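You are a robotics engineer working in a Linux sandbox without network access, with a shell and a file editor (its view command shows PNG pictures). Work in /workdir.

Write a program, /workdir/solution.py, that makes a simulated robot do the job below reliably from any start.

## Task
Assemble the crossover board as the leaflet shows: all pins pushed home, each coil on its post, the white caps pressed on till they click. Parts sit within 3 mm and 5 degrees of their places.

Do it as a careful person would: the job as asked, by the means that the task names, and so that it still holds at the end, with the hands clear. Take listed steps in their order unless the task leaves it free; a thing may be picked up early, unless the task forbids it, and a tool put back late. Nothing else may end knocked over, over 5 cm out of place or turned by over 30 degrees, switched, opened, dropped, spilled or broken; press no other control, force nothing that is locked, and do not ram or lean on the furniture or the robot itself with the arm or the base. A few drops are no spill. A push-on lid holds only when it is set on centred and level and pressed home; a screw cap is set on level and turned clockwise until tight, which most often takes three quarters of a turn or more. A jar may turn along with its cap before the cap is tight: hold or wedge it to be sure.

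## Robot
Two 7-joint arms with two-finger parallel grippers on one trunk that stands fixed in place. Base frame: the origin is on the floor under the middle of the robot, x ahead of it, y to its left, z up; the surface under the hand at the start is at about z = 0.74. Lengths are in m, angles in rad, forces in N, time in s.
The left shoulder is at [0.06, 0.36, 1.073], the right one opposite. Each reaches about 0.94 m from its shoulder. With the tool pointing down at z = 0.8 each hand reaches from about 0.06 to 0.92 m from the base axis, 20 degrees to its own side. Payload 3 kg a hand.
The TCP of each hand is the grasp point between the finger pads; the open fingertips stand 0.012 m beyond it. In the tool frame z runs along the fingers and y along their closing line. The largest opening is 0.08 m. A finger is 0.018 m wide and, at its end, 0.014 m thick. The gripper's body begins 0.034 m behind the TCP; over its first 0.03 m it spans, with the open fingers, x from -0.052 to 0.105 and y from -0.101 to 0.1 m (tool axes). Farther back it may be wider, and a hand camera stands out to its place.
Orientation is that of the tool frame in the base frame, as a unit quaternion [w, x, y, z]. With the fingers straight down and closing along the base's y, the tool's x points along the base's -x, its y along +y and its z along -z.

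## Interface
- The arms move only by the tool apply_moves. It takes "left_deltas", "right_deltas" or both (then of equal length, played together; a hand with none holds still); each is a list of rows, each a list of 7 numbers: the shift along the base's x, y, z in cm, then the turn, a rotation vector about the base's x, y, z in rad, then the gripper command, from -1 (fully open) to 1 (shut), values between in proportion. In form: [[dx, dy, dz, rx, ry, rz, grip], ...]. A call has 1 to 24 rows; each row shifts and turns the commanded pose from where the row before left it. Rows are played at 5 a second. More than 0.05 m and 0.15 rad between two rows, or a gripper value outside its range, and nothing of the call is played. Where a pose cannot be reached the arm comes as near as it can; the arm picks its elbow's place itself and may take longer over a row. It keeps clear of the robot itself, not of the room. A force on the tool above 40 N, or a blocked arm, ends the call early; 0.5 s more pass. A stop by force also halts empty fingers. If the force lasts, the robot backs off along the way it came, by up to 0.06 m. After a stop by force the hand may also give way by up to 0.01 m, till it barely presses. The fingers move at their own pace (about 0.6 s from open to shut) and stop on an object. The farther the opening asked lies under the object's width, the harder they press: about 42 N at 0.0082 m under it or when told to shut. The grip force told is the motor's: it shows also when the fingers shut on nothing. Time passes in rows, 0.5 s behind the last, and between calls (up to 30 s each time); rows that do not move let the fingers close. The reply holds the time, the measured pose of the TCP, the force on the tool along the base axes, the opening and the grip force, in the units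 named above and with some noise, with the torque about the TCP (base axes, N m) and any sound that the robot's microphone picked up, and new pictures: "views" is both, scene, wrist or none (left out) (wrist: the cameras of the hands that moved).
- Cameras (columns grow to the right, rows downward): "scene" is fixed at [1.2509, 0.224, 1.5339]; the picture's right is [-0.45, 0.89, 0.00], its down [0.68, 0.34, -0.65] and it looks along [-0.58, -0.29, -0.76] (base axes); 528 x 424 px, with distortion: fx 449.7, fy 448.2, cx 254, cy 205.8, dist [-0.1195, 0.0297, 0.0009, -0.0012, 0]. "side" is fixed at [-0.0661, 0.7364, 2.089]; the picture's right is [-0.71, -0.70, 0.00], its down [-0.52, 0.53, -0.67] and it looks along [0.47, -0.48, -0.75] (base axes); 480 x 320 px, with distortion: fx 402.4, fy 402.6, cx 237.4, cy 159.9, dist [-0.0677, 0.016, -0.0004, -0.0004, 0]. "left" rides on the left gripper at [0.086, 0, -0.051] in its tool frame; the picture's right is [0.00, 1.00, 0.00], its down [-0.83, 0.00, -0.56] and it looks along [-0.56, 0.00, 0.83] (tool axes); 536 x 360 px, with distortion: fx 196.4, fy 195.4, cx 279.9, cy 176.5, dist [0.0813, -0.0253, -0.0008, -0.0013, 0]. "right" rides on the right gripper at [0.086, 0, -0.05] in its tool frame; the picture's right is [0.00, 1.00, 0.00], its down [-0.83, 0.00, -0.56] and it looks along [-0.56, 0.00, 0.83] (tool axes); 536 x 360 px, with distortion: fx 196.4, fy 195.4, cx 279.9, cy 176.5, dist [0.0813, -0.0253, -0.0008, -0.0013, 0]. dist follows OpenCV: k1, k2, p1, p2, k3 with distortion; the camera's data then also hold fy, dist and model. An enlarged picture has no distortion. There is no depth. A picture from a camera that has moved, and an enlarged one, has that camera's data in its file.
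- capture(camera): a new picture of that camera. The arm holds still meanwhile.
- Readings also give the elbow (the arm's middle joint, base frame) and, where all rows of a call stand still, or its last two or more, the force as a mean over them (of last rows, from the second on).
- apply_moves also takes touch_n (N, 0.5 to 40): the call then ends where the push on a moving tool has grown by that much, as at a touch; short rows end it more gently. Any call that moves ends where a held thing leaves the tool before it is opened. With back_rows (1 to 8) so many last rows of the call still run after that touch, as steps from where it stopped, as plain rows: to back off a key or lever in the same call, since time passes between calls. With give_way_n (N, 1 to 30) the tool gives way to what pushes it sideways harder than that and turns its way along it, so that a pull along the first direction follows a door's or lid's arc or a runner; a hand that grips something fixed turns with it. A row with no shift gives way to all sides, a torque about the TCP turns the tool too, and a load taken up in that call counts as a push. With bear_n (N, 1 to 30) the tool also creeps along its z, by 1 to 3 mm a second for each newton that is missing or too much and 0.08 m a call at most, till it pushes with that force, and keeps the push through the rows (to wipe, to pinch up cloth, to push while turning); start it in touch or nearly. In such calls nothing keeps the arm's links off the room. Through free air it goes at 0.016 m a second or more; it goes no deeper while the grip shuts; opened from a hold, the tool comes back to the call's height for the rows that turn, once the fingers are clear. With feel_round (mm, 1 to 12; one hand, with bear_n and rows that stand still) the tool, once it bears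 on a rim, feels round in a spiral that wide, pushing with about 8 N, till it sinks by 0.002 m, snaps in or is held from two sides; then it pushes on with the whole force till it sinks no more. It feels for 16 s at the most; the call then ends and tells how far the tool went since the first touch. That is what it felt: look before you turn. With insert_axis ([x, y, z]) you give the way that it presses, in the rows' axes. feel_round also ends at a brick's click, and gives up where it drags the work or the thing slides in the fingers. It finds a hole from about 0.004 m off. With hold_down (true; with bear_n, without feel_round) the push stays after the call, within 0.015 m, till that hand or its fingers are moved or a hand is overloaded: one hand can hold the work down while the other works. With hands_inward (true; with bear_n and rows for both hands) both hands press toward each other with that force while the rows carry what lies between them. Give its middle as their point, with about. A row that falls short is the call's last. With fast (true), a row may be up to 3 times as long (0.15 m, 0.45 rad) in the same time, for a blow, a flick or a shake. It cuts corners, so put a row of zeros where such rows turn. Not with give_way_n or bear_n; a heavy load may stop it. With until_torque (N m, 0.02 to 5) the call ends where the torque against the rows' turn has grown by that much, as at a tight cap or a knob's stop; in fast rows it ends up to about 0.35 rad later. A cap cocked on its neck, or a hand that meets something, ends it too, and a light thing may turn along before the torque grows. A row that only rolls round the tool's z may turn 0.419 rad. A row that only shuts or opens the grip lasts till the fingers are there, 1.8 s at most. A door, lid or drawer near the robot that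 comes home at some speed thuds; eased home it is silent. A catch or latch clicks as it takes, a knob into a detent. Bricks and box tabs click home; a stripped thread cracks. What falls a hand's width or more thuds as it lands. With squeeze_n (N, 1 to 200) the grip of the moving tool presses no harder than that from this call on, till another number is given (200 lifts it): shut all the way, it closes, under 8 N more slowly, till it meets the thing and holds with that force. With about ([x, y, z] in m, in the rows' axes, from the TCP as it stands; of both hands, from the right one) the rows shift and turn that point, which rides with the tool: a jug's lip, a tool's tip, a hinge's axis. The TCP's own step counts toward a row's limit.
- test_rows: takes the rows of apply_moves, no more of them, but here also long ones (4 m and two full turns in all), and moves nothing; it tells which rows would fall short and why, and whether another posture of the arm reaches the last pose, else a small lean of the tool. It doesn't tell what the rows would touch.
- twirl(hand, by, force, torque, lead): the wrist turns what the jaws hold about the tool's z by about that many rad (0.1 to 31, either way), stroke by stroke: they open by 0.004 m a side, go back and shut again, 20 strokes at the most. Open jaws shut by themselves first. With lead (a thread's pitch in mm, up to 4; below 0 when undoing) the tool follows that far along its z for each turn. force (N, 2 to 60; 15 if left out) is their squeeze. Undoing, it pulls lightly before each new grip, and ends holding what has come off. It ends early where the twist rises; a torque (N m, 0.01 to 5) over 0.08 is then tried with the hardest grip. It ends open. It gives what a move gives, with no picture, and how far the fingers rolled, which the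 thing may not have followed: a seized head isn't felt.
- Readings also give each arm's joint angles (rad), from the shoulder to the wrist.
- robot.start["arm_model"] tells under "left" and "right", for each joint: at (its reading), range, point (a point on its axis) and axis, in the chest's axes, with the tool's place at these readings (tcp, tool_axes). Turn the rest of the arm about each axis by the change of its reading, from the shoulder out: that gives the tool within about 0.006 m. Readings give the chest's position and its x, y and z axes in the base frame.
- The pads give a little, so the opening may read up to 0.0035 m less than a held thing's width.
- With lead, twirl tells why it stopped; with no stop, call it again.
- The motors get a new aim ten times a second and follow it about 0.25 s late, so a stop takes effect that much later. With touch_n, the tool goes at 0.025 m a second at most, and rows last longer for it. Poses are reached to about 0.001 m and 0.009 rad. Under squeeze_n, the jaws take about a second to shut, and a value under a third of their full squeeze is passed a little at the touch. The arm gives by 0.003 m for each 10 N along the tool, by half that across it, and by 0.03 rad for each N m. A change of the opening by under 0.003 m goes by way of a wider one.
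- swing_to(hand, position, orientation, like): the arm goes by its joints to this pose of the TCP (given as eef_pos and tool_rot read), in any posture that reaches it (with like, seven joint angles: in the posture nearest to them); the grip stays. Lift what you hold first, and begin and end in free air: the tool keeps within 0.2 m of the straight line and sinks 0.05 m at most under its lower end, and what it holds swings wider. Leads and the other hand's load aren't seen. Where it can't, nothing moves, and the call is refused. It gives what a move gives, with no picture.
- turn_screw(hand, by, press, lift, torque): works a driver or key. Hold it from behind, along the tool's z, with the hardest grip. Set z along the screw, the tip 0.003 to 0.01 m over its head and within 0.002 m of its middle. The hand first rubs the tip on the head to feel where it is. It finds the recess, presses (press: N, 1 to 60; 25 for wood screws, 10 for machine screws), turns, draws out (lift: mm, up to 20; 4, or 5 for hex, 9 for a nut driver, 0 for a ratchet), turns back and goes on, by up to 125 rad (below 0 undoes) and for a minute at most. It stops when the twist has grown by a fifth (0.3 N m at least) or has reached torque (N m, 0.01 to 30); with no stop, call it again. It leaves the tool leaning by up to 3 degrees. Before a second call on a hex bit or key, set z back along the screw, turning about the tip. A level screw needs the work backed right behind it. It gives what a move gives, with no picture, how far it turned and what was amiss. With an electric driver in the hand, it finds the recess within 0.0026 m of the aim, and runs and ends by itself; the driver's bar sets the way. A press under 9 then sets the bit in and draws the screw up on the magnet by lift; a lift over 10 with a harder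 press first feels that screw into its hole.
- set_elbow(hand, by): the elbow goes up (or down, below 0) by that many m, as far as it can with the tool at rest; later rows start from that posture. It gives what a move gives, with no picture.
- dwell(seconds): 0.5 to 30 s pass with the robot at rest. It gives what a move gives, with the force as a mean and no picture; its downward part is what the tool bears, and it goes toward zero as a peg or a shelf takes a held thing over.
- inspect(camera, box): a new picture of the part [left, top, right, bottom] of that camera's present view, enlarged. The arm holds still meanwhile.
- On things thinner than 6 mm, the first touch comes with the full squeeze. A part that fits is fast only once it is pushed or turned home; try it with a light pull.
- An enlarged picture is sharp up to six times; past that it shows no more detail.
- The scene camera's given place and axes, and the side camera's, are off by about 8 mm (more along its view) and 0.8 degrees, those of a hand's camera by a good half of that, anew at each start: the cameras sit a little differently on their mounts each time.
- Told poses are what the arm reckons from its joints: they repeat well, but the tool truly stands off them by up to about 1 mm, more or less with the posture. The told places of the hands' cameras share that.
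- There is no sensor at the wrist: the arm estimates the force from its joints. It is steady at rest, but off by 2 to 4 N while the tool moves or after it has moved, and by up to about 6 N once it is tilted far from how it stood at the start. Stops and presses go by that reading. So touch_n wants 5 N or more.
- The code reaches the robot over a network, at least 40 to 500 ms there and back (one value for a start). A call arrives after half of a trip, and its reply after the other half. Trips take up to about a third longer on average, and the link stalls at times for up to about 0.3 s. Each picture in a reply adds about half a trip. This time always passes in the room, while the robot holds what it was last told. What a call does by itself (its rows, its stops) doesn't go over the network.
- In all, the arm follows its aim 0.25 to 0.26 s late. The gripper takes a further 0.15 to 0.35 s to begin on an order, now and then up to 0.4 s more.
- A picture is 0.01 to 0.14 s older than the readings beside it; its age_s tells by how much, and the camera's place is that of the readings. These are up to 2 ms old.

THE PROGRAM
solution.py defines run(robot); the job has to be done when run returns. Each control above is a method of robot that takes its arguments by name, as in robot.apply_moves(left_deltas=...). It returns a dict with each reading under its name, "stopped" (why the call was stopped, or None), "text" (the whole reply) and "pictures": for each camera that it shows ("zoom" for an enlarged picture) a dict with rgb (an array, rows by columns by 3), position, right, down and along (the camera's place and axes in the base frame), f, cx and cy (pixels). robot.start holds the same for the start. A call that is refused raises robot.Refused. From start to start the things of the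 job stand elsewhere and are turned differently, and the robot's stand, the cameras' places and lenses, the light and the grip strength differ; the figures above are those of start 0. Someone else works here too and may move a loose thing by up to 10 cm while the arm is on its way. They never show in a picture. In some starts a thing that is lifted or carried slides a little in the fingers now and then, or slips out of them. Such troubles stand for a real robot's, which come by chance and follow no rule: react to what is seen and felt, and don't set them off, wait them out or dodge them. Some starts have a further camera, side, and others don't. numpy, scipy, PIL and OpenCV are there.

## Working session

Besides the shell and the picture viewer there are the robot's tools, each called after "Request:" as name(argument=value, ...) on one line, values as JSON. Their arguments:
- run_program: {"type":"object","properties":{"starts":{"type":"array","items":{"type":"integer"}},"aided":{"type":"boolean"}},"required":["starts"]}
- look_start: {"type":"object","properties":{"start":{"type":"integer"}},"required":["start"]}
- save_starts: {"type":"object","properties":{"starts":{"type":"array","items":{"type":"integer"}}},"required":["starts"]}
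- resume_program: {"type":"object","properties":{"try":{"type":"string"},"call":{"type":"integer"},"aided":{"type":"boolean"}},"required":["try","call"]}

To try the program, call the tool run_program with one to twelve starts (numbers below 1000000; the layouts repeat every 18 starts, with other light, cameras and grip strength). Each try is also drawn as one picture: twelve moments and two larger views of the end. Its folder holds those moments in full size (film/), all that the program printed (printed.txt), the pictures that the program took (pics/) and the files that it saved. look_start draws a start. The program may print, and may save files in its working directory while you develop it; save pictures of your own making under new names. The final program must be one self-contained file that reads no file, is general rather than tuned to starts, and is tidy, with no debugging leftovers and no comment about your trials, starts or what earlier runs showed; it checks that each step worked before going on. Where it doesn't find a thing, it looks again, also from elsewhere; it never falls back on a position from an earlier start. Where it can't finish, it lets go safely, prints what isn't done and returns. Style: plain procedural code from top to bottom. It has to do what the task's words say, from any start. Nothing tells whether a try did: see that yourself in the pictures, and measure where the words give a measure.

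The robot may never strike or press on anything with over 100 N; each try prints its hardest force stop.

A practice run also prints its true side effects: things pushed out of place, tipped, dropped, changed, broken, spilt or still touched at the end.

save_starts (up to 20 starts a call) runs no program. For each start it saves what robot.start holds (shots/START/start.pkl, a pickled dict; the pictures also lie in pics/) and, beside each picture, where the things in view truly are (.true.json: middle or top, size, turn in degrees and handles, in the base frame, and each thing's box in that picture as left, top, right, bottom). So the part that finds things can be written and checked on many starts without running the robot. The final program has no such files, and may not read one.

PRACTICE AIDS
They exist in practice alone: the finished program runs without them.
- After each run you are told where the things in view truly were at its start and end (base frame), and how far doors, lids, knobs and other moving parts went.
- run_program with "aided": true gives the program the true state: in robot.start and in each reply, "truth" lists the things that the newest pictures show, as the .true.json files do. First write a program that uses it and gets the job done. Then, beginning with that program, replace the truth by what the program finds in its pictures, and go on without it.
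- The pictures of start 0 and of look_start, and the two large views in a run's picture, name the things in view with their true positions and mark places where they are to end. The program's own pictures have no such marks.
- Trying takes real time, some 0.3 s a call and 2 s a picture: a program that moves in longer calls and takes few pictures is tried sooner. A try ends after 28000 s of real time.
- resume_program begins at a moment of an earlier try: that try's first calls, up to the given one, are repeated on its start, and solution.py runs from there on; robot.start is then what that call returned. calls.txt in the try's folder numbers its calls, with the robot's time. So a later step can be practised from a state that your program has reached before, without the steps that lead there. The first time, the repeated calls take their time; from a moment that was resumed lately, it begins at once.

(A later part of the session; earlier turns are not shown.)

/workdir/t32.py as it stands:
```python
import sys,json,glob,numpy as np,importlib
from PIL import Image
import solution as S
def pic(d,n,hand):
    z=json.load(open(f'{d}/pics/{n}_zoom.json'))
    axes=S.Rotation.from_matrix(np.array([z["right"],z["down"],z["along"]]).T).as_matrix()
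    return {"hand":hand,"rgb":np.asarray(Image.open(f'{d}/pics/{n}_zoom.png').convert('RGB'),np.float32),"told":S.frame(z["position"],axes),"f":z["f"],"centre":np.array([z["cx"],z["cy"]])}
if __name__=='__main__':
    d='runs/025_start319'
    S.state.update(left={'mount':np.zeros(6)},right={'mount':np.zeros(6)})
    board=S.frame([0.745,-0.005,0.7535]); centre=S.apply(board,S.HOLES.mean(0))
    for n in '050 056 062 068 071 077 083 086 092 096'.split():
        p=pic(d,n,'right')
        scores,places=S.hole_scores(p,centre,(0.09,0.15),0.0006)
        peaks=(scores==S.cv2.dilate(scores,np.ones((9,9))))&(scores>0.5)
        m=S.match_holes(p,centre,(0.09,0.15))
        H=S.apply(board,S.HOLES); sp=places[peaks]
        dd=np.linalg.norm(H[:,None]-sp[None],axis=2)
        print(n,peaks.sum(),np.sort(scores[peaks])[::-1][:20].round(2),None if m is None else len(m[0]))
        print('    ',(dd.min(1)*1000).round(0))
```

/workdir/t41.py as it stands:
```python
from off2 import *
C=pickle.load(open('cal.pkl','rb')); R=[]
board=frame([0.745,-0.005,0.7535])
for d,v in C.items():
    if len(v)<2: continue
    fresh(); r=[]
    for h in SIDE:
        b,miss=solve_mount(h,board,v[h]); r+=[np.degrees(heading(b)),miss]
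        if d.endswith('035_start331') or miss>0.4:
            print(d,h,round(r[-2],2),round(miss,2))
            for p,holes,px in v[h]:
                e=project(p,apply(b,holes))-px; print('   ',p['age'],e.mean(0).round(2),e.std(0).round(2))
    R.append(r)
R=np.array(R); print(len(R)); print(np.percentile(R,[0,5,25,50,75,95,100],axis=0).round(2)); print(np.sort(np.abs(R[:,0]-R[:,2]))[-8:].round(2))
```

```bash
cd /workdir && cat new/a_head.py new/b_move.py new/c_see.py
```

```text
"""Assemble the crossover board: resistors, capacitors and connector, then the coils, then their caps.

Each hand camera is first calibrated on the board's holes. Every part is then found in the pictures,
gripped in a way that is within reach and clear of everything else, checked in the fingers, and pressed
home by touch. A part that is moved, slides or falls is looked for again and, if need be, stood up.
Lengths are in m, angles in rad and forces in N; a pose is a 4 x 4 matrix in the base frame.
"""
import cv2
import numpy as np
from scipy.optimize import least_squares
from scipy.spatial.transform import Rotation

# ---------------------------------------------------------------- the robot

SIDE = {"left": 1, "right": -1}
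OTHER = {"left": "right", "right": "left"}
SHOULDER = {"left": np.array([0.06, 0.36, 1.073]), "right": np.array([0.06, -0.36, 1.073])}
ARM = 0.708                                   # shoulder to wrist, a little short of stretched
WRIST = 0.207                                 # from the wrist to the TCP
OPEN = 0.08
UP = np.array([0.0, 0.0, 1.0])
DOWN = np.diag([-1.0, 1.0, -1.0])             # fingers down, closing along y, camera toward the robot
CAMERA_AT = np.array([0.0862, 0.0, -0.0508])  # the hand camera in the tool frame
CAMERA_AXES = np.array([[0.0, -0.8269, -0.5623], [1.0, 0.0, 0.0], [0.0, -0.5623, 0.8269]])
# The hand as boxes (x, y and z ranges in the tool frame); a finger's y counts from its pad.
FINGER = [((-0.009, 0.009), (0.0, 0.014), (-0.006, 0.012)), ((-0.010, 0.010), (0.010, 0.020), (-0.016, -0.008)),
          ((-0.010, 0.010), (0.014, 0.027), (-0.034, -0.016))]
PALM = [((-0.019, 0.019), (-0.101, 0.101), (-0.060, -0.034)), ((-0.028, 0.028), (-0.101, 0.101), (-0.105, -0.070)),
        ((-0.050, -0.028), (-0.017, 0.017), (-0.079, -0.043)), ((0.078, 0.093), (-0.014, 0.014), (-0.060, -0.047)),
        ((0.093, 0.107), (-0.014, 0.014), (-0.075, -0.063)), ((-0.050, 0.050), (-0.050, 0.050), (-0.220, -0.115))]

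# ---------------------------------------------------------------- the parts
# A part's frame has its origin under the middle of its body, x along its row of pins and z up.

SIZE = {"white resistor": (0.0398, 0.0108, 0.0158), "green resistor": (0.0398, 0.0108, 0.0158),
        "yellow capacitor": (0.0306, 0.0147, 0.0248), "red capacitor": (0.0415, 0.0215, 0.0318),
        "blue capacitor": (0.0218, 0.0218, 0.0338), "orange connector": (0.0400, 0.0148, 0.0180),
        "large coil": (0.0560, 0.0560, 0.0220), "medium coil": (0.0450, 0.0450, 0.0220),
        "small coil": (0.0337, 0.0337, 0.0220), "cap": (0.0200, 0.0200, 0.0128),
        "kitting block": (0.150, 0.200, 0.016), "post": (0.008, 0.008, 0.030), "stop": (0.031, 0.011, 0.010),
        "silver disc": (0.016, 0.016, 0.001)}     # on top of the blue capacitor
PITCH = {"white resistor": 0.0320, "green resistor": 0.0320, "yellow capacitor": 0.0239,
         "red capacitor": 0.0373, "blue capacitor": 0.0100, "orange connector": 0.0299}
PIN = 0.007
COILS = ("medium coil", "small coil", "large coil")
GROOVES = (-0.075, -0.025, 0.025, 0.075)      # they run along the kitting block's x
# A colour is one or more ranges: least and most hue (degrees), least and most saturation, least brightness.
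# They hold once the picture is balanced so that the table looks like TABLE_RGB.
TABLE_RGB = np.array([110.0, 140.0, 165.0])
WHITE, COPPER, GREEN = [(-60, 300, 0.0, 0.19, 70)], [(8, 29, 0.42, 1.0, 25)], [(115, 160, 0.33, 1.0, 35)]
COLOUR = {**dict.fromkeys(["white resistor", "cap", "post", "stop", "silver disc"], WHITE),
          **dict.fromkeys(COILS, COPPER), "green resistor": GREEN, "yellow capacitor": [(42, 85, 0.38, 1.0, 55)],
          "red capacitor": [(-15, 11, 0.36, 1.0, 35)],
          "blue capacitor": [(215, 260, 0.42, 1.0, 35), (219, 260, 0.33, 1.0, 35), (224, 300, 0.25, 1.0, 35)],
          "orange connector": [(12, 31, 0.60, 1.0, 75), (12, 41, 0.51, 1.0, 115), (12, 25, 0.33, 1.0, 130)],
          "kitting block": [(26, 41, 0.22, 0.60, 55), (41, 75, 0.15, 0.38, 130)]}
# Glossy sides mirror what is round them, so from above a part may show only its top: a thin slice of it.
SLICE = 0.002
SIZE.update({kind + " top": (length, width, SLICE) for kind, (length, width, _) in SIZE.items()})
COLOUR.update({kind + " top": colour for kind, colour in COLOUR.items()})

# ---------------------------------------------------------------- the board, as the leaflet shows it
# The board's frame has its origin in the middle of the top face, x toward the posts and y toward C1.

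TABLE = 0.74
BOARD_RISE = 0.0135                           # the top face above the table
BOARD, HOLDER = (0.085, 0.130), (0.098, 0.143)  # half the length and width of the board and of the plate under it
STOPS = [(x * i, y * j, yaw) for x, y, yaw in ((0.061, 0.136, 0.0), (0.091, 0.105, np.pi / 2))
         for i in (-1, 1) for j in (-1, 1)]   # the white blocks that keep the board on the plate
SLOTS = {"R1": ("white resistor", -0.0076, 0.0893), "R2": ("green resistor", -0.0076, -0.0008),
         "R3": ("white resistor", -0.0076, -0.0906), "C2": ("yellow capacitor", -0.0535, 0.0451),
         "C4": ("yellow capacitor", -0.0535, -0.0418), "J1": ("orange connector", -0.0535, -0.0967),
         "C3": ("blue capacitor", -0.0535, 0.0021), "C1": ("red capacitor", -0.0535, 0.0971)}
POSTS = {"medium coil": (0.0470, -0.0906), "small coil": (0.0470, -0.0008), "large coil": (0.0470, 0.0893)}
HOLES = np.array([[x, y + side * PITCH[kind] / 2, 0.0] for kind, x, y in SLOTS.values() for side in (-1, 1)])
STEPS = {**{name: (kind, (x, y, 0.0)) for name, (kind, x, y) in SLOTS.items()},   # in the leaflet's order
         **{coil: (coil, (x, y, 0.0)) for coil, (x, y) in POSTS.items()},
         **{"cap on the " + coil: ("cap", (x, y, SIZE[coil][2])) for coil, (x, y) in POSTS.items()}}

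# What is known as the work goes on. Under "left" and "right": that arm's readings, its camera's errors, where
# it finds the board, and its load. Under "loose": the parts still to be placed, each a "thing" with its kind,
# its pose and how sure that is. Under "block": the kitting block's pose. Under "done": the finished steps.
state = {}


class Failed(Exception):
    """A step could not be done."""


# ---------------------------------------------------------------- geometry

def turn(axis, angle):
    return Rotation.from_euler(axis, angle).as_matrix()


def rotvec(matrix):
    return Rotation.from_matrix(matrix).as_rotvec()


def frame(position, axes=np.eye(3)):
    pose = np.eye(4)
    pose[:3, :3], pose[:3, 3] = axes, position
    return pose


def nudge(step):
    """The pose for a shift step[:3] and a rotation vector step[3:6]."""
    return frame(step[:3], cv2.Rodrigues(np.array(step[3:6], float))[0])


def apply(pose, points):
    return np.asarray(points, float) @ pose[:3, :3].T + pose[:3, 3]


def raised(pose, by):
    return frame(pose[:3, 3] + by * UP, pose[:3, :3])


def at_height(pose, z):
    return raised(pose, z - pose[2, 3])


def heading(pose):
    """The direction of the pose's x axis, seen from above."""
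    return np.arctan2(pose[1, 0], pose[0, 0])


def tilt(pose):
    """How far the pose's z axis is from upright."""
    return np.arccos(np.clip(pose[2, 2], -1, 1))


def level_angle(pose):
    """The angle about the part's own z at which its side points neither up nor down."""
    return np.arctan2(-pose[2, 0], pose[2, 1])


def apart(a, b):
    """The level distance between two points."""
    return np.hypot(a[0] - b[0], a[1] - b[1])


def around(point, half, up=0.0):
    """The corners of a box that stands on the point."""
    hx, hy = np.broadcast_to(half, 2)
    return np.asarray(point) + np.array([[x, y, z] for x in (-hx, hx) for y in (-hy, hy) for z in (0, up)])


def is_round(kind):
    return SIZE[kind][0] == SIZE[kind][1]


def has_hidden_pins(kind):
    """Whether the part has pins although its body doesn't show which way they run."""
    return is_round(kind) and kind in PITCH


def corners(kind):
    """Points whose hull is the part's body, with its rounded edges."""
    length, width, height = SIZE[kind]
    if is_round(kind):
        bevel = {"cap": 0.0013, "blue capacitor": 0.001, "post": 0.001}.get(kind, 0.0002)
        angles = np.linspace(0, 2 * np.pi, 36, endpoint=False)
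        rings = [(width / 2, 0.0), (width / 2, height - bevel), (width / 2 - bevel, height)]
        return np.vstack([np.c_[r * np.cos(angles), r * np.sin(angles), np.full(36, z)] for r, z in rings])
    bevel = 0.0006 if kind in PITCH else 0.0001
    return np.vstack([around([0, 0, dz], (length / 2 - dx, width / 2 - dy), height - 2 * dz)
                      for dx, dy, dz in bevel * (1 - np.eye(3))])


def pins(kind):
    """The tips of the part's pins."""
    return np.array([[side * PITCH[kind] / 2, 0, -PIN] for side in (-1, 1) if kind in PITCH]).reshape(-1, 3)


def solid(kind):
    """Points whose hull takes in the part's body and pins."""
    return np.vstack([corners(kind), pins(kind)])


def middle(kind, pose):
    return apply(pose, [0, 0, SIZE[kind][2] / 2])


def lowest(kind, pose):
    """The height of the lowest point of the part's body."""
    return apply(pose, corners(kind))[:, 2].min()


def within(pose, half, point):
    """Whether the point lies over the rectangle round the pose."""
    return (np.abs(apply(np.linalg.inv(pose), point)[:2]) <= half).all()


def table(hand):
    """The table's height as this arm finds it."""
    return state[hand]["board"][2, 3] - BOARD_RISE if "board" in state[hand] else TABLE


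def seat(hand, step):
    """The pose that the step's part is to have."""
    return state[hand]["board"] @ frame(STEPS[step][1], turn("z", np.pi / 2))


def hand_axes(yaw, lean=0.0, roll=0.0):
    """Fingers down, the camera looking toward yaw; lean swings the fingertips that way, roll to its left."""
    return turn("z", yaw) @ turn("y", -lean) @ turn("x", roll) @ DOWN


def bearing(hand, points):
    """The direction from the shoulder to the points, seen from above."""
    way = np.asarray(points)[..., :2] - SHOULDER[hand][:2]
    return np.arctan2(way[..., 1], way[..., 0])


def twist(hand, poses):
    """How far the wrist is turned inward, toward the other hand, at these poses."""
    yaw = np.arctan2(-poses[..., 0, 1], poses[..., 1, 1])
    return (SIDE[hand] * (bearing(hand, poses[..., :3, 3]) - yaw) + 2.35) % (2 * np.pi) - 2.35


def wrist(poses):
    return poses[..., :3, 3] - WRIST * poses[..., :3, 2]


def wrist_bend(hand, poses):
    """How far the fingers point below the forearm's line, with the elbow up."""
    way, axis = wrist(poses) - SHOULDER[hand], poses[..., :3, 2]
    out = np.hypot(way[..., 0], way[..., 1])
    pitch = np.arctan2(axis[..., 2], (axis * way)[..., :2].sum(-1) / out)
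    joint = out + 1j * way[..., 2] - 0.088j * np.exp(1j * pitch)
    at_wrist = np.arccos(np.clip((np.abs(joint) ** 2 + 0.393 ** 2 - 0.327 ** 2) / (2 * 0.393 * np.abs(joint)), -1, 1))
    return np.angle(joint) - at_wrist - 0.212 - pitch


def reaches(hand, poses, arm=ARM):
    """Whether the arm is long enough for these poses."""
    axis, way = poses[..., :3, 2], wrist(poses) - SHOULDER[hand]
    along = (way * axis).sum(-1)
    return np.hypot(along, np.linalg.norm(way - along[..., None] * axis, axis=-1) - 0.088) <= arm


# ---------------------------------------------------------------- room for the hand

CELL, CORNER, CELLS = 0.002, np.array([0.30, -0.70]), (420, 700)  # the map of heights


def disc(radius):
    """A round kernel with that radius in cells or pixels."""
    return cv2.getStructuringElement(cv2.MORPH_ELLIPSE, (2 * int(round(radius)) + 1,) * 2)


def cells(points):
    """The map's cells under the points."""
    return np.clip(np.rint((points[..., :2] - CORNER) / CELL).astype(np.int32), 0, np.array(CELLS, np.int32) - 1)


def fixed_things(hand):
    """The posts, the stops and the parts that are in place, each as its kind and pose."""
    if "board" not in state[hand]:
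        return []
    board = state[hand]["board"]
    return ([("post", board @ frame([x, y, 0])) for x, y in POSTS.values()]
            + [("stop", board @ frame([x, y, -0.009], turn("z", yaw))) for x, y, yaw in STOPS]
            + [(STEPS[step][0], seat(hand, step)) for step in state["done"]])


def heights(hand, margin, without=None):
    """A map of how high the known things stand within margin of each cell."""
    things = fixed_things(hand) + [(thing["kind"], thing["pose"]) for thing in state["loose"] if thing is not without]
    if "block" in state:
        things.append(("kitting block", state["block"]))
    solids = [apply(pose, corners(kind)) for kind, pose in things]
    solids += [apply(thing["pose"], [tip, tip * [1, 1, 0]]) for thing in state["loose"] for tip in pins(thing["kind"])]
    if "board" in state[hand]:
        solids += [apply(state[hand]["board"], around(z * UP, half)) for z, half in ((-0.007, HOLDER), (0, BOARD))]
    ground = np.full(CELLS, table(hand), np.float32)
    for points in sorted(solids, key=lambda points: points[:, 2].max()):
        cv2.fillConvexPoly(ground, cv2.convexHull(cells(points)[:, ::-1].copy()), float(points[:, 2].max()))
    if "leaflet" in state[hand]:
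        foot, end = state[hand]["leaflet"]
        x, y = (CORNER[k] + CELL * np.arange(CELLS[k]) for k in (0, 1))
        ground += np.outer(np.clip(2 * (x - foot + 0.006), 0, 0.35), SIDE[hand] * (end - y) > -0.01)
    return cv2.dilate(ground, disc(margin / CELL))


def hand_points(opening):
    """Points all over the hand's surface, in the tool frame."""
    points = []
    for box in PALM + [(x, side * (np.array(y) + opening / 2), z) for x, y, z in FINGER for side in (-1, 1)]:
        spacing = 0.006 + 0.12 * abs(box[2][1])
        grid = np.stack(np.meshgrid(*[np.linspace(a, b, int(abs(b - a) / spacing) + 2) for a, b in box]), -1)
        grid[1:-1, 1:-1, 1:-1] = np.nan
        points.append(grid[~np.isnan(grid[..., 0])])
    return np.vstack(points)


def headroom(ground, poses, points):
    """For each pose, by how much all the points stay above the ground."""
    room = []
    for first in range(0, len(poses), 200):
        some = poses[first:first + 200]
        placed = points @ some[:, :3, :3].transpose(0, 2, 1) + some[:, None, :3, 3]
        at = cells(placed)
        room.extend((placed[..., 2] - ground[at[..., 0], at[..., 1]]).min(1))
    return np.array(room)


# ---------------------------------------------------------------- moving

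def note(reply):
    """Keep the readings of a reply, and whether a part was heard to snap home."""
    for hand in SIDE:
        if hand + "_eef_pos" in reply:
            w, x, y, z = reply[hand + "_tool_rot"]
            state[hand]["pose"] = frame(reply[hand + "_eef_pos"], Rotation.from_quat([x, y, z, w]).as_matrix())
            state[hand].update(gap=reply[hand + "_finger_gap"], elbow=np.array(reply[hand + "_elbow"]))
    sounds = " ".join(line for line in reply["text"].split("\n") if line.startswith("heard"))
    if "snap" in sounds or "click" in sounds:
< truncated lines 320-408 >
..., level)) for pose in way]


def travel(hand, pose, **options):
    """Go to the pose over all things; returns whether the hand got there."""
    return arrive(hand, *route(hand, tool(hand), pose), pose, **options)


def rise(hand):
    """Go straight up till the hand and its load are above all things."""
    return move(hand, route(hand, tool(hand), tool(hand))[0], step=0.012, rest=0)


def can_follow(hand, poses):
    """Whether the arm could go through the poses."""
    make_way(hand)
    rows = [stride(start, end) for start, end in zip([tool(hand)] + poses, poses)]
    try:
        return "every row is in reach" in state["robot"].test_rows(**as_deltas(hand, rows))["text"]
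    except state["robot"].Refused:
        return False


def park(hand):
    """Take the open hand up and back to its own side."""
    rest = frame([0.48, 0.38 * SIDE[hand], 0.98], DOWN)
    if np.abs(stride(tool(hand), rest)).max() > 0.02:
        state[hand]["opening"] = OPEN
        travel(hand, rest, tolerance=0.01)


def make_way(hand):
    """Take the other hand out of this one's way."""
    park(OTHER[hand])


def viewpoint(hand, axes, distance, target):
    """A pose within reach that has the target in the camera's view, clear of the fingers."""
    ray = axes @ CAMERA_AXES @ np.array([0.0, -0.16, 0.987])
    pose = frame(np.asarray(target) - distance * ray - axes @ CAMERA_AT, axes)
    while not reaches(hand, pose, ARM - 0.005) and apart(pose[:3, 3], SHOULDER[hand]) > 0.3:
        pose[:3, 3] -= 0.004 * turn("z", bearing(hand, pose[:3, 3]))[:, 0]
    ground = np.maximum(heights(hand, 0.01), table(hand) + 0.05)
    return raised(pose, max(0.008 - headroom(ground, pose[None], hand_points(OPEN))[0], 0))


# ---------------------------------------------------------------- pictures

def camera_pose(picture):
    """The told pose of the camera, set right by the measured error of its mount."""
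    return picture["told"] @ nudge(state[picture["hand"]]["mount"])


def project(picture, points, camera=None):
    """The pixels at which the picture shows the points."""
    camera = camera_pose(picture) if camera is None else camera
    seen = (np.asarray(points) - camera[:3, 3]) @ camera[:3, :3]
    return seen[..., :2] / np.maximum(seen[..., 2:], 1e-3) * picture["f"] + picture["centre"]


def cast(picture, pixels, z):
    """Where the rays through the pixels meet the height z."""
    camera = camera_pose(picture)
    flat = (np.asarray(pixels, float) - picture["centre"]) / picture["f"]
    rays = np.concatenate([flat, np.ones_like(flat[..., :1])], -1) @ camera[:3, :3].T
    return camera[:3, 3] + rays * (z - camera[2, 3]) / np.minimum(rays[..., 2:], -1e-3)


def pixel_size(picture, point):
    """How long a pixel is at the point's distance."""
    camera = camera_pose(picture)
    return max((point - camera[:3, 3]) @ camera[:3, 2], 0.01) / picture["f"]


def sample(image, pixels):
    """The image's values at an array of pixels."""
    flat = np.resize(pixels.astype(np.float32), (pixels.size // 2048 + 1, 1024, 2))
    values = cv2.remap(image, flat, None, cv2.INTER_LINEAR, borderMode=cv2.BORDER_REPLICATE)
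    return values.reshape(-1, *image.shape[2:])[:pixels.size // 2].reshape(*pixels.shape[:-1], *image.shape[2:])


def plan_view(picture, image, centre, half, cell):
    """The image laid flat on the level plane through centre; also the place of each of its cells."""
    hx, hy = np.round(np.broadcast_to(half, 2) / cell)
    x, y = np.meshgrid(np.arange(-hx, hx + 1) * cell, np.arange(-hy, hy + 1) * cell, indexing="ij")
    places = np.asarray(centre) + np.stack([x, y, np.zeros_like(x)], -1)
    return sample(image, project(picture, places)), places


def look(hand, points):
    """An enlarged picture from the hand camera that takes in the points."""
    lens = state[hand]["lens"]
    size = np.array(lens["rgb"].shape[1::-1])
    camera = tool(hand) @ frame(CAMERA_AT, CAMERA_AXES) @ nudge(state[hand]["mount"])
    flat = np.clip(project({"f": 1.0, "centre": 0.0}, points, camera), -1.4, 1.4)
    r2 = (flat ** 2).sum(1, keepdims=True)
    pixels = flat * (1 + lens["dist"][0] * r2 + lens["dist"][1] * r2 ** 2) * lens["f"] + [lens["cx"], lens["cy"]]
    half = size / 2 * np.clip((np.ptp(pixels, axis=0) / size).max(), 1 / 6, 0.98)
    centre = np.clip((pixels.min(0) + pixels.max(0)) / 2, half, size - half)
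    box = [int(round(edge)) for edge in (*(centre - half), *(centre + half))]
    zoom = note(state["robot"].inspect(camera=hand, box=box))["pictures"]["zoom"]
    axes = Rotation.from_matrix(np.array([zoom["right"], zoom["down"], zoom["along"]]).T).as_matrix()
    return {"hand": hand, "rgb": np.asarray(zoom["rgb"], np.float32), "told": frame(zoom["position"], axes),
            "f": zoom["f"], "centre": np.array([zoom["cx"], zoom["cy"]])}


def look_from(hand, axes, distance, target, half, up=0.0):
    """Bring the camera to that distance from the target and take a picture of the box round it."""
    travel(hand, viewpoint(hand, axes, distance, target), tolerance=0.01)
    return look(hand, around(target, half, up))


def balance_colours(picture, centre, half):
    """Learn the camera's colour cast from the table, the commonest colour round centre."""
    pixels = plan_view(picture, picture["rgb"], centre, half, CELL)[0].reshape(-1, 3) + 1
    tint = np.log(pixels[:, [0, 2]] / pixels[:, 1:2])
    counts, reds, blues = np.histogram2d(*tint.T, bins=50, range=[(-0.7, 0.3), (-0.3, 0.7)])
    i, j = np.unravel_index(cv2.blur(counts, (3, 3)).argmax(), counts.shape)
    of_table = np.abs(tint - [reds[i] + 0.01, blues[j] + 0.01]).max(1) < 0.05
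    state[picture["hand"]]["gain"] = (TABLE_RGB / np.median(pixels[of_table], axis=0)).astype(np.float32)


def fill(picture, solids):
    """1 where the picture shows one of the solids, each given as points."""
    mask = np.zeros(picture["rgb"].shape[:2], np.uint8)
    for points in solids:
        pixels = np.rint(project(picture, points).clip(-9999, 9999)).astype(np.int32)
        cv2.fillConvexPoly(mask, cv2.convexHull(pixels), 1)
    return mask


def colour_mask(picture, kind):
    """1 where the picture has the colour of this kind of thing."""
    arm = state[picture["hand"]]
    if "hsv" not in picture:
        smooth = cv2.GaussianBlur(picture["rgb"], (0, 0), 0.8)
        balanced = smooth * arm["gain"]       # a burnt-out channel is at least as bright as the others
        balanced = np.where(smooth > 246, balanced.max(2, keepdims=True), balanced)
        picture["hsv"] = cv2.split(cv2.cvtColor(balanced, cv2.COLOR_RGB2HSV))
    if kind not in picture:
        hue, saturation, value = picture["hsv"]
        mask = np.any([((hue - first) % 360 <= last - first) & (saturation >= palest) & (saturation <= richest)
                       & (value > darkest) for first, last, palest, richest, darkest in COLOUR[kind]], axis=0)
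        if COLOUR[kind] == GREEN:             # the board is green too, but a little bluer
            board = mask & (fill(picture, [apply(arm["board"], around([0, 0, 0], np.add(BOARD, 0.003)))]) > 0)
            mask[board] = hue[board] < np.median(hue[board]) - 3.5 if board.any() else False
        picture[kind] = mask.astype(np.uint8)
    return picture[kind]


def tones(picture):
    """The picture as two tints and a weakened brightness, so that shadows count for little."""
    if "tones" not in picture:
        logs = np.log(cv2.GaussianBlur(picture["rgb"], (0, 0), 0.8) + 15)
        picture["tones"] = logs @ np.float32([[0.71, 0.41, 0.15], [0.0, -0.82, 0.15], [-0.71, 0.41, 0.15]])
    return picture["tones"]


# ---------------------------------------------------------------- fitting a part's shape to pictures

# The ways in which a fit may shift and turn a pose, one a row; a whole row costs as much as a pixel's miss.
ANYHOW = np.diag([0.05, 0.05, 0.05, 1.0, 1.0, 1.0])
LEVEL, STANDING, SLIDING = ANYHOW[[0, 1, 2, 5]], ANYHOW[[0, 1, 5]], ANYHOW[[0, 1]]
ALL_WAYS = np.array([[np.cos(a), np.sin(a)] for a in np.linspace(0, 2 * np.pi, 32, endpoint=False)])


def moved(kind, pose, step):
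    """The pose shifted by step[:3] and turned about the part's middle by step[3:], along the base's axes."""
    centre = middle(kind, pose)
    return frame(centre) @ nudge(step) @ frame(-centre) @ pose


def adjust(kind, pose, freedom, misses):
    """The pose nearby that makes misses(pose), in pixels, smallest; and the misses that remain."""
    fit = least_squares(lambda x: np.r_[misses(moved(kind, pose, x @ freedom)), x], np.zeros(len(freedom)),
                        loss="soft_l1", x_scale="jac", max_nfev=20, ftol=1e-4)
    return moved(kind, pose, fit.x @ freedom), fit.fun[:-len(freedom)]


def outlines(mask):
    return cv2.findContours(mask, cv2.RETR_EXTERNAL, cv2.CHAIN_APPROX_SIMPLE)[0]


def blobs(picture, kind, known=()):
    """The patches of the kind's colour that lie wholly in the picture and aren't the known things (kinds and poses).

    Each is given by its outermost pixels in ALL_WAYS, with a third column that tells where a known thing may hide more.
    """
    pixel = pixel_size(picture, cast(picture, np.array(picture["rgb"].shape[1::-1]) / 2, TABLE))
    mask, hiding = colour_mask(picture, kind), np.zeros(picture["rgb"].shape[:2], np.uint8)
    for other, pose in known:
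        shape = cv2.dilate(fill(picture, [apply(pose, corners(other))]), disc(0.0015 / pixel))
        mask, hiding = mask > (shape & colour_mask(picture, other)), hiding | shape
    hiding = cv2.dilate(hiding, disc(0.001 / pixel + 1))
    mask = mask.astype(np.uint8)
    if kind == "blue capacitor":              # it may show no more than a thin ring round its silver top
        for outline in outlines(mask):
            cv2.fillConvexPoly(mask, cv2.convexHull(outline), 1)
    tidying = [(cv2.MORPH_CLOSE, 0.003), (cv2.MORPH_OPEN, 0.0012)]
    for operation, radius in tidying[::-1] if COLOUR[kind] in (WHITE, GREEN) else tidying:
        mask = cv2.morphologyEx(mask, operation, disc(max(radius / pixel, 1)))
    found = []
    for outline in outlines(mask):
        x, y = outline[(outline[:, 0] @ ALL_WAYS.T).argmax(0), 0].T
        whole = 0 < x.min() < x.max() < mask.shape[1] - 1 and 0 < y.min() < y.max() < mask.shape[0] - 1
        if whole and cv2.contourArea(outline) > 30:
            found.append(np.c_[x, y, hiding[y, x]])
    return found


def blob_middle(blob):
    return (blob.min(0) + blob.max(0))[:2] / 2


def fit_blobs(kind, pose, views, freedom):
    """Fit the part's silhouette to a blob in each (picture, blob); returns the pose and the mean miss in m."""
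    body, cameras = corners(kind), [camera_pose(picture) for picture, _ in views]
    edges = np.vstack([blob for _, blob in views])
    extents = (edges[:, :2] * np.tile(ALL_WAYS, (len(views), 1))).sum(1) + 0.5

    def misses(option):
        beyond = np.concatenate([(project(picture, apply(option, body), camera) @ ALL_WAYS.T).max(0)
                                 for (picture, _), camera in zip(views, cameras)]) - extents
        return np.where((edges[:, 2] > 0) & (beyond > 0), 0.05 * beyond, beyond)
    pose, left = adjust(kind, pose, freedom, misses)
    return pose, np.abs(left).mean() * pixel_size(views[0][0], pose[:3, 3])


def rim(picture, kind, pose, count=90):
    """Points of the part along its silhouette, with their pixels and outward normals."""
    body = corners(kind)
    flat = project(picture, apply(pose, body))
    order = cv2.convexHull(flat.astype(np.float32), returnPoints=False)[:, 0]
    order = np.r_[order, order[0]]
    sides = np.diff(flat[order], axis=0)
    ends = np.r_[0, np.cumsum(np.linalg.norm(sides, axis=1))]
    at = (np.arange(count) + 0.5) / count * ends[-1]
    points = np.c_[tuple(np.interp(at, ends, body[order, k]) for k in range(3))]
    along = sides[np.searchsorted(ends, at) - 1]
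    normals = along[:, ::-1] * [1, -1] / np.linalg.norm(along, axis=1, keepdims=True)
    return points, project(picture, apply(pose, points)), normals


def edge_strength(picture, kind, pixels, normals, reach):
    """How much each place within reach pixels along the normals looks like the edge of such a part."""
    line = pixels[..., None, :] + np.arange(-reach - 3, reach + 4)[:, None] * normals[:, None]
    shade, own = sample(tones(picture), line), sample(colour_mask(picture, kind).astype(np.float32), line)
    step = np.linalg.norm(shade[..., 4:-2, :] - shade[..., 2:-4, :], axis=-1)
    return step / (step + 0.15) * (0.25 + 0.75 * own[..., :-6]) * (1 - 0.6 * own[..., 6:])


def best_shift(kind, pose, pictures, spacing, *spans):
    """The pose, shifted so that its silhouette lies best on edges; each span is a way and how far along it to try."""
    shifts = np.zeros((1, 3))
    for way, first, last in spans:
        lengths = np.linspace(first, last, int((last - first) / spacing) + 2)
        shifts = (shifts[:, None] + np.outer(lengths, way)).reshape(-1, 3)
    scores = 0
    for picture in pictures:
        points, _, normals = rim(picture, kind, pose, 60)
        reach = max(int(0.4 * spacing / pixel_size(picture, pose[:3, 3])), 1)
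        pixels = project(picture, apply(pose, points) + shifts[:, None])
        scores += edge_strength(picture, kind, pixels, normals, reach).max(2).mean(1)
    return frame(shifts[scores.argmax()]) @ pose


def fit_standing(kind, pose, picture, radius):
    """Fit a part that has kept its height and tilt and is within radius of the pose."""
    pose = best_shift(kind, pose, [picture], radius / 8, *[(way, -radius, radius) for way in np.eye(3)[:2]])
    return fit_edges(kind, pose, [picture], SLIDING if is_round(kind) and tilt(pose) < 0.1 else STANDING)


def fit_edges(kind, pose, pictures, freedom, reach=0.002):
    """Draw the part's silhouette onto the edges in the pictures; returns the pose and the share of it on edges."""
    start = pose
    for shrink in (1, 0.5, 0.25):
        marks = []
        for picture in pictures:
            extent = max(int(reach * shrink / pixel_size(picture, pose[:3, 3])), 3)
            points, pixels, normals = rim(picture, kind, pose)
            offsets = np.arange(-extent, extent + 1)
            strength = edge_strength(picture, kind, pixels, normals, extent)
            peak = offsets[(strength * np.exp(-0.3 * (offsets / extent) ** 2)).argmax(1)]
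            weights = strength ** 3 * (np.abs(offsets - peak[:, None]) <= 1) + 1e-9
            targets = (pixels * normals).sum(1) + weights @ offsets / weights.sum(1)
            good = strength.max(1) > 0.12
            marks.append((picture, camera_pose(picture), points[good], normals[good], targets[good]))
        pose, misses = adjust(kind, start, freedom, lambda option: np.concatenate(
            [(project(picture, apply(option, points), camera) * normals).sum(1) - targets
             for picture, camera, points, normals, targets in marks]))
    slack = max(1.2, 0.0005 / pixel_size(pictures[0], pose[:3, 3]))
    return pose, (np.abs(misses) < slack).sum() / (len(pixels) * len(pictures))
```

```bash
cd /workdir && cat new/g_work.py
```

```text
# ---------------------------------------------------------------- picking and placing

def holding(hand):
    return state[hand]["opening"] == 0 and state[hand]["gap"] > 0.005


def surroundings(kind, pose, margin, below=0.0):
    """Points round the part, for a picture that is to show it with a margin."""
    border = around([0, 0, -margin - below], margin, 2 * margin + below)
    return (apply(pose, corners(kind))[:, None] + border).reshape(-1, 3)


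def take_load(hand, kind, pose):
    """Note that the hand holds the part, which is at this pose now and may slide down yet."""
    body, inverse = apply(pose, solid(kind)), np.linalg.inv(tool(hand))
    state[hand].update(hold=inverse @ pose, load=apply(inverse, np.vstack([body, body - 0.6 * SIZE[kind][2] * UP])))


def check_hold(hand, kind, picture):
    """Measure how far the part has slid in the fingers; a long slide has to show plainly, under an upright hand."""
    before, closing = tool(hand) @ state[hand]["hold"], tool(hand)[:3, 1]
    pose = best_shift(kind, before, [picture], 0.0007, (closing, -0.0014, 0.0014), (UP, -SIZE[kind][2], 0.008))
    pose, share = fit_edges(kind, pose, [picture], np.array([[*(0.002 * closing), 0, 0, 0], ANYHOW[2]]), 0.0015)
    debug_hold(hand, kind, picture, pose, share)
    if (share > 0.4 and abs(pose - before)[2, 3] < 0.0025) or (share > 0.75 and tool(hand)[2, 2] < -0.92):
        take_load(hand, kind, pose)


def let_go(hand):
    """Open the fingers just clear of the part, and rise."""
    set_fingers(hand, max(state[hand]["gap"], state[hand]["width"]) + RELEASE)
    state[hand]["load"] = np.zeros((0, 3))
    rise(hand)


def pick(hand, thing, grip, leeway):
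    """Grip the thing; returns whether the hand has it."""
    arm, kind = state[hand], thing["kind"]
    make_way(hand)
    arm["width"] = span(kind, np.abs(grip[:3, 1]).argmax())
    arm["opening"] = arm["width"] + leeway
    if not travel(hand, raised(thing["pose"] @ grip, 0.045), tolerance=0.003):
        return False
    pose, share = fit_standing(kind, thing["pose"], look(hand, surroundings(kind, thing["pose"], 0.01)), 0.006)
    debug_near(hand, kind, thing["pose"], pose, share)
    if share < 0.45 or (share < 0.7 and "examined" not in thing):
        return False
    pose = thing["pose"] = pose if share >= 0.7 else thing["pose"]
    if not arrive(hand, raised(pose @ grip, 0.04), pose @ grip, step=0.005, touch_n=8):
        rise(hand)
        return False
    set_fingers(hand, 0.0)
    if abs(arm["gap"] - arm["width"] + 0.001) > 0.004:
        let_go(hand)
        return False
    hold = np.linalg.inv(grip)
    hold[[0, 2], 3] = apply(np.linalg.inv(tool(hand)), pose[:3, 3])[[0, 2]]
    take_load(hand, kind, tool(hand) @ hold)
    return True


def drag(hand, pose, by):
    """Set the shut fingertips on what is under the pose, and draw it along."""
    make_way(hand)
    state[hand]["opening"] = 0.001
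    if travel(hand, raised(pose, 0.03)) and arrive(hand, raised(pose, 0.003), step=0.005, touch_n=8):
        if not move(hand, raised(pose, -0.006), step=0.002, rest=0, touch_n=5):
            shift(hand, by, 0.002, bear_n=6)
    rise(hand)


def on_holes(picture, kind, goal):
    """The goal, shifted to where the picture shows the part's holes."""
    holes = apply(goal, pins(kind) * [1, 1, 0])
    pixels = [find_hole(picture, hole, 0.0025) for hole in holes]
    offsets = [cast(picture, pixel, hole[2]) - hole for pixel, hole in zip(pixels, holes) if pixel is not None]
    debug("holes", np.round(np.array(offsets) * 1000, 2).tolist())
    return frame(np.mean(offsets, axis=0)) @ goal if offsets else goal


def entry_depth(kind, goal, home):
    """How far the part goes down from where it meets the top of its holes, groove or post."""
    if kind not in PITCH:
        return 0.0 if not home else 0.008 if kind == "cap" else SIZE["post"][2]
    enters = home or tilt(goal) < 0.3 and in_groove(goal[:3, 3])
    return lowest(kind, goal) - apply(goal, pins(kind))[:, 2].min() if enters else 0.0


def touch_down(hand, target, depth):
    """Let the part down by touch; returns whether it stopped beside its way in, about depth short of the target."""
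    above = at_height(target, max(tool(hand)[2, 3], target[2, 3] + depth + 0.003))
    if arrive(hand, above, raised(target, depth + 0.003), step=0.005, touch_n=8):
        move(hand, raised(target, -0.02), step=0.003, rest=0, touch_n=6)
    short = tool(hand)[2, 3] - target[2, 3]
    debug("touch", round(short * 1000, 1), state["snapped"])
    return depth > 0 and holding(hand) and not state["snapped"] and depth - 0.003 < short < depth + 0.004


def lower(hand, target, depth, home):
    """Set the part down, feeling for its holes, post or groove if need be; returns how far it stays short."""
    missed = touch_down(hand, target, depth)
    if missed and home:
        play(hand, [np.zeros(6)] * 3, bear_n=12, feel_round=4, insert_axis=[0, 0, -1])
        debug("felt", np.round((tool(hand) - target)[:3, 3] * 1000, 1), state["snapped"])
    for across in (0.002, -0.002, 0.004, -0.004):
        if missed and not home:               # dab, since feeling round would drag the loose block along
            shift(hand, 0.004 * UP, 0.005)
            missed = touch_down(hand, frame(across * state["block"][:3, 1]) @ target, depth)
            debug("dab", across, missed)
    return tool(hand)[2, 3] - target[2, 3]


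def press(hand, by, force):
    """Push down till the force is reached, and take the load off again."""
    aim = tool(hand)[2, 3] - by
    if shift(hand, -by * UP, 0.002, touch_n=force):
        shift(hand, (tool(hand)[2, 3] - aim) * UP, 0.01)


def press_home(hand, kind, goal, short):
    """Press the part, which has found its way in, the rest of the way; returns how far it stays short."""
    if kind not in COILS or short > 0.001:
        press(hand, max(short, 0) + 0.009, 10 if kind in COILS else 20)
    if kind not in COILS and not state["snapped"]:
        press(hand, 0.025, 30)
    if not state["snapped"]:
        check_hold(hand, kind, look(hand, surroundings(kind, goal, 0.008)))
    debug("pressed", round((tool(hand) @ state[hand]["hold"] - goal)[2, 3] * 1000, 1), state["snapped"])
    return (tool(hand) @ state[hand]["hold"] - goal)[2, 3]


def deliver(hand, kind, goal, home):
    """Set the held part into the goal, and press if that is its home; returns how far it is short, else None."""
    arm, gripped, depth = state[hand], state[hand]["hold"], entry_depth(kind, goal, home)
    holes, blind = home and kind in PITCH, depth and has_hidden_pins(kind)
    for swing in np.array([0, 1, -1, 2, -2] if blind else [0, 0, 0]) * (0.1 if home else 0.2):
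        aim = spun(goal, [swing])[0]
        carried = rise(hand) and move(hand, *route(hand, tool(hand), aim @ np.linalg.inv(arm["hold"])))
        if not carried or not holding(hand):
            return None
        shown = surroundings(kind, tool(hand) @ arm["hold"], 0.004, 0.6 * SIZE[kind][2])
        picture = look(hand, np.vstack([shown, around(goal[:3, 3], 0.026)]) if holes else shown)
        check_hold(hand, kind, picture)
        if home and np.linalg.norm((arm["hold"] - gripped)[:3, 3]) > 0.006:
            return None
        if holes:
            aim = spun(on_holes(picture, kind, goal), [swing])[0]
        short = lower(hand, aim @ np.linalg.inv(arm["hold"]), depth, home)
        if home and holding(hand) and not state["snapped"] and short < depth - 0.003:
            if short < -0.002 and kind not in COILS:
                return None                   # too deep: the part has turned in the fingers, so don't press
            short = press_home(hand, kind, goal, short)
        if state["snapped"] or holding(hand) and short < (depth - 0.003 if depth else 0.015):
            return short
    return None


def put_down(hand):
    """Set whatever the hand holds on what is under it, and let go."""
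    if holding(hand):
        move(hand, at_height(tool(hand), table(hand) + 0.012), step=0.005, rest=0, touch_n=6)
    let_go(hand)


def is_in(hand, step, pose):
    """Whether a part at this pose has already found its way into its holes or onto its post."""
    kind, home = STEPS[step][0], seat(hand, step)
    turned = not is_round(kind) and abs(np.sin(heading(pose) - heading(home))) > 0.1
    return (tilt(pose) < 0.1 and not turned and apart(pose[:3, 3], home[:3, 3]) < 0.004
            and -0.004 < (pose - home)[2, 3] < entry_depth(kind, home, True) - 0.002)


def do_step(step):
    """Move a part of the step's kind, as often as it takes, till it is home."""
    kind, last_seen, state["tried"] = STEPS[step][0], None, []
    for _ in range(24):
        thing = find(kind, last_seen)
        choice, last_seen, state["snapped"] = plan(step, thing), thing["pose"][:3, 3], False
        if choice is None:
            drag(*plan_drag(thing))
            forget(thing)
            continue
        hand, grip, leeway, goal, home = choice
        picked = pick(hand, thing, grip, leeway)
        forget(thing)
        if not picked:
            continue
        was_in = home and is_in(hand, step, thing["pose"])
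        if was_in:
            short = press_home(hand, kind, goal, (thing["pose"] - goal)[2, 3])
        else:
            short = deliver(hand, kind, goal, home)
        if short is None and holding(hand) and deliver(hand, kind, thing["pose"], False) is None:
            put_down(hand)
        else:
            let_go(hand)
        last_seen = tool(hand)[:3, 3]
        if home and short is not None and (state["snapped"] or (was_in or kind in COILS) and short < 0.003):
            return
    raise Failed(f"the {kind} would not go home")


# ---------------------------------------------------------------- the job

def run(robot):
    """Calibrate both hands on the board, do the leaflet's steps in order, and take the hands away."""
    state.clear()
    state.update(robot=robot, left={}, right={}, done=[], loose=[], snapped=False)
    note(robot.start)
    for hand in SIDE:
        lens = robot.start["pictures"].get(hand) or robot.capture(camera=hand)["pictures"][hand]
        state[hand].update(aim=tool(hand)[:3, :3], opening=OPEN, mount=np.zeros(6), load=np.zeros((0, 3)), lens=lens)
    try:
        make_way("left")
        calibrate("left", find_board("left"))
        survey("left")
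        make_way("right")
        calibrate("right", state["left"]["board"])
        for step in STEPS:
            debug("STEP", step)
            do_step(step)
            state["done"].append(step)
    except (Failed, robot.Refused) as trouble:
        print(f"Stopped: {trouble}. Not done: {', '.join(step for step in STEPS if step not in state['done'])}.")
    for hand in SIDE:
        if state[hand]["opening"] == 0:
            put_down(hand)
        park(hand)
```

```bash
cd /workdir && python t41.py; ls runs/035_start331/pics | head -20; head -30 runs/035_start331/calls.txt | cut -c1-220; cat sh.py; cat t36.py | head -40
```

```text
runs/035_start331 left 3.03 0.51
    0.037 [1.09 0.42] [0.32 0.27]
    0.05 [-1.65 -2.1 ] [0.63 1.33]
    0.022 [-0.16  0.15] [0.26 0.34]
    0.045 [0.03 0.12] [0.11 0.35]
    0.04 [ 1.39 -0.67] [0.29 0.49]
    0.044 [-0.56  0.35] [0.36 0.34]
runs/035_start331 right -0.4 0.11
    0.028 [-0.01  0.13] [0.11 0.07]
    0.054 [ 0.2  -0.26] [0.16 0.19]
    0.027 [-0.13  0.  ] [0.18 0.08]
    0.034 [-0.06  0.11] [0.13 0.12]
    0.028 [-0.06 -0.04] [0.04 0.12]
    0.022 [0.09 0.04] [0.04 0.13]
96
[[-0.66  0.08 -1.07  0.08]
 [-0.47  0.09 -0.67  0.09]
 [-0.18  0.12 -0.23  0.11]
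 [ 0.01  0.14 -0.03  0.13]
 [ 0.23  0.16  0.17  0.16]
 [ 0.55  0.22  0.53  0.22]
 [ 3.03  0.51  0.8   0.27]]
[0.69 0.81 0.87 0.94 0.98 1.06 1.65 3.43]
000_left.json
000_left.png
000_right.json
000_right.png
000_scene.json
000_scene.png
000_side.json
000_side.png
003_zoom.json
003_zoom.png
007_zoom.json
007_zoom.png
013_zoom.json
013_zoom.png
019_zoom.json
019_zoom.png
025_zoom.json
025_zoom.png
029_zoom.json
029_zoom.png
1 1.9 s apply_moves
2 4.6 s apply_moves
3 4.8 s inspect
4 6.7 s apply_moves
5 8.1 s apply_moves
6 8.3 s inspect
7 9.8 s apply_moves
8 11.0 s apply_moves
9 12.2 s apply_moves
10 13.5 s apply_moves
11 13.8 s inspect
12 15.1 s apply_moves
13 16.2 s apply_moves
14 17.3 s apply_moves
15 18.6 s apply_moves
16 18.9 s inspect
17 20.4 s apply_moves
18 21.5 s apply_moves
19 22.6 s apply_moves
20 24.2 s apply_moves
21 24.4 s inspect
22 26.7 s apply_moves
23 28.0 s apply_moves
24 28.2 s inspect
25 30.1 s apply_moves
26 31.6 s apply_moves
27 32.9 s set_elbow
28 33.1 s inspect
29 34.6 s apply_moves
30 35.8 s apply_moves
# sh.py run cols w names...
import sys,lg,numpy as np,glob
from PIL import Image
d=glob.glob('runs/'+sys.argv[1].replace('s','_start'))[0]+'/pics/'
ims=[np.array(Image.open(glob.glob(d+n+'*.png')[0]).convert('RGB')) for n in sys.argv[4:]]
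lg.sheet(ims,sys.argv[4:],int(sys.argv[2]),int(sys.argv[3]))
# first surveys of any run from its pics/ folder, under degradations: which parts are not found for sure
from off2 import *
import sys,collections,re,os
from t32 import pic
WANT={'left':['large coil','medium coil','small coil']+['cap']*3,'right':[k for k,_,_ in SLOTS.values()]}
def first_surveys(d):
    c=f'/tmp/fs_{os.path.basename(d)}.pkl'
    if os.path.exists(c): return pickle.load(open(c,'rb'))
    fresh(); names=sorted(os.path.basename(f).split('_')[0] for f in glob.glob(d+'/pics/*_zoom.png')); names.sort(key=int)
    out={}; k=1; board=frame([0.745,-0.005,0.7535]); centre=apply(board,HOLES.mean(0))
    for h in SIDE:
        views=[]
        while k<len(names):
            p=pic(d,names[k],h); k+=1
            if abs(camera_pose(p)[1,3])>0.2 and camera_pose(p)[2,3]>1.0: break
            m=match_holes(p,centre,(0.09,0.15)); views+=[(p,*m)] if m else []
        else: continue
        if len(views)<4: continue
        b,miss=solve_mount(h,board,views); out[h]=(names[k-1],b,state[h]['mount'].copy(),[len(v[1]) for v in views])
    pickle.dump(out,open(c,'wb')); return out
rng=np.random.default_rng(0)
def desat(a,k): g=a.mean(2,keepdims=True); return g+(a-g)*k
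MODS={'same':lambda a:a,'blur':lambda a:cv2.GaussianBlur(a,(0,0),1.2),'dark':lambda a:a*0.7+rng.normal(0,2.5,a.shape),'bright':lambda a:a*1.2,
      'warm':lambda a:a*[1.08,1,0.9],'cold':lambda a:a*[0.92,1,1.1],'gam+':lambda a:255*(a/255)**0.87,'gam-':lambda a:255*(a/255)**1.15}
if __name__=='__main__':
  tot=collections.Counter(); n=0
  for d in sorted(sum([glob.glob('runs/'+a.replace('s','_start')) for a in sys.argv[2:]],[])):
    res=[]
    for h,(name,b,mount,cnt) in first_surveys(d).items():
        n+=1
        for mod in (MODS if sys.argv[1]=='all' else sys.argv[1].split(',')):
            fresh(); state[h].update(board=b,mount=mount); p=pic(d,name,h); p['rgb']=np.clip(MODS[mod](p['rgb']),0,255).astype(np.float32)
            c=np.array([0.73,0.23 if h=="left" else -0.27,table(h)])
            balance_colours(p,c,(0.24,0.19)); spot_leaflet(p,c,(0.24,0.19)); spot_block(p)
            ts=take_stock(p,c,(0.24,0.19)); got=collections.Counter(t['kind'] for t in ts if t['sure']); want=collections.Counter(WANT[h])
            if got!=want or (h=='right' and 'block' not in state):
                tot[mod]+=1
                res.append(f"{h[0]}:{mod} "+' '.join(['-'+x[:6] for x in (want-got).elements()]+['+'+x[:6] for x in (got-want).elements()])+('' if h=='left' or 'block' in state else ' NOBLOCK'))
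    if res: print(d[5:],res,flush=True)
  print(n,tot)
```

```bash
cd /workdir && sed -n 1,110p new/b_move.py
```

```text
# ---------------------------------------------------------------- room for the hand

CELL, CORNER, CELLS = 0.002, np.array([0.30, -0.70]), (420, 700)  # the map of heights


def disc(radius):
    """A round kernel with that radius in cells or pixels."""
    return cv2.getStructuringElement(cv2.MORPH_ELLIPSE, (2 * int(round(radius)) + 1,) * 2)


def cells(points):
    """The map's cells under the points."""
    return np.clip(np.rint((points[..., :2] - CORNER) / CELL).astype(np.int32), 0, np.array(CELLS, np.int32) - 1)


def fixed_things(hand):
    """The posts, the stops and the parts that are in place, each as its kind and pose."""
    if "board" not in state[hand]:
        return []
    board = state[hand]["board"]
    return ([("post", board @ frame([x, y, 0])) for x, y in POSTS.values()]
            + [("stop", board @ frame([x, y, -0.009], turn("z", yaw))) for x, y, yaw in STOPS]
            + [(STEPS[step][0], seat(hand, step)) for step in state["done"]])


def heights(hand, margin, without=None):
    """A map of how high the known things stand within margin of each cell."""
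    things = fixed_things(hand) + [(thing["kind"], thing["pose"]) for thing in state["loose"] if thing is not without]
    if "block" in state:
        things.append(("kitting block", state["block"]))
    solids = [apply(pose, corners(kind)) for kind, pose in things]
    solids += [apply(thing["pose"], [tip, tip * [1, 1, 0]]) for thing in state["loose"] for tip in pins(thing["kind"])]
    if "board" in state[hand]:
        solids += [apply(state[hand]["board"], around(z * UP, half)) for z, half in ((-0.007, HOLDER), (0, BOARD))]
    ground = np.full(CELLS, table(hand), np.float32)
    for points in sorted(solids, key=lambda points: points[:, 2].max()):
        cv2.fillConvexPoly(ground, cv2.convexHull(cells(points)[:, ::-1].copy()), float(points[:, 2].max()))
    if "leaflet" in state[hand]:
        foot, end = state[hand]["leaflet"]
        x, y = (CORNER[k] + CELL * np.arange(CELLS[k]) for k in (0, 1))
        ground += np.outer(np.clip(2 * (x - foot + 0.006), 0, 0.35), SIDE[hand] * (end - y) > -0.01)
    return cv2.dilate(ground, disc(margin / CELL))


def hand_points(opening):
    """Points all over the hand's surface, in the tool frame."""
    points = []
    for box in PALM + [(x, side * (np.array(y) + opening / 2), z) for x, y, z in FINGER for side in (-1, 1)]:
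        spacing = 0.006 + 0.12 * abs(box[2][1])
        grid = np.stack(np.meshgrid(*[np.linspace(a, b, int(abs(b - a) / spacing) + 2) for a, b in box]), -1)
        grid[1:-1, 1:-1, 1:-1] = np.nan
        points.append(grid[~np.isnan(grid[..., 0])])
    return np.vstack(points)


def headroom(ground, poses, points):
    """For each pose, by how much all the points stay above the ground."""
    room = []
    for first in range(0, len(poses), 200):
        some = poses[first:first + 200]
        placed = points @ some[:, :3, :3].transpose(0, 2, 1) + some[:, None, :3, 3]
        at = cells(placed)
        room.extend((placed[..., 2] - ground[at[..., 0], at[..., 1]]).min(1))
    return np.array(room)


# ---------------------------------------------------------------- moving

def note(reply):
    """Keep the readings of a reply, and whether a part was heard to snap home."""
    for hand in SIDE:
        if hand + "_eef_pos" in reply:
            w, x, y, z = reply[hand + "_tool_rot"]
            state[hand]["pose"] = frame(reply[hand + "_eef_pos"], Rotation.from_quat([x, y, z, w]).as_matrix())
            state[hand].update(gap=reply[hand + "_finger_gap"], elbow=np.array(reply[hand + "_elbow"]))
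    sounds = " ".join(line for line in reply["text"].split("\n") if line.startswith("heard"))
    if "snap" in sounds or "click" in sounds:
        state["snapped"] = True
    return reply


def tool(hand):
    return state[hand]["pose"].copy()


def as_deltas(hand, rows):
    """The rows in the robot's form, with the opening that this hand is to have."""
    grip = float(np.clip(1 - 2 * state[hand]["opening"] / OPEN, -1, 1))
    return {hand + "_deltas": [[*map(float, 100 * row[:3]), *map(float, row[3:]), grip] for row in rows]}


def tuck_elbow(hand):
    """Raise the elbow if it has swung aside, where it could meet the room."""
    outward = SIDE[hand] * turn("z", bearing(hand, wrist(tool(hand))))[:, 1]
    if not -0.10 < (state[hand]["elbow"] - SHOULDER[hand]) @ outward < 0.04:
        note(state["robot"].set_elbow(hand=hand, by=0.3))


def play(hand, rows, **options):
    """Play rows of shift and rotation vector, in calls that swing the elbow little; returns whether they all ran."""
    rows = np.array(rows)
    while len(rows):
        sweeps = np.abs(rows[:24, 5]) + 2 * np.hypot(*rows[:24, :2].T)
        swings = np.cumsum(np.hypot(*rows[:24, 3:5].T) + (0.1 + np.hypot(*tool(hand)[:2, 2])) * sweeps)
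        count = max((swings <= 0.25).sum(), 1)
        if note(state["robot"].apply_moves(**as_deltas(hand, rows[:count]), **options))["stopped"]:
            return False
        if swings[count - 1] > 0.04 and not options:
```

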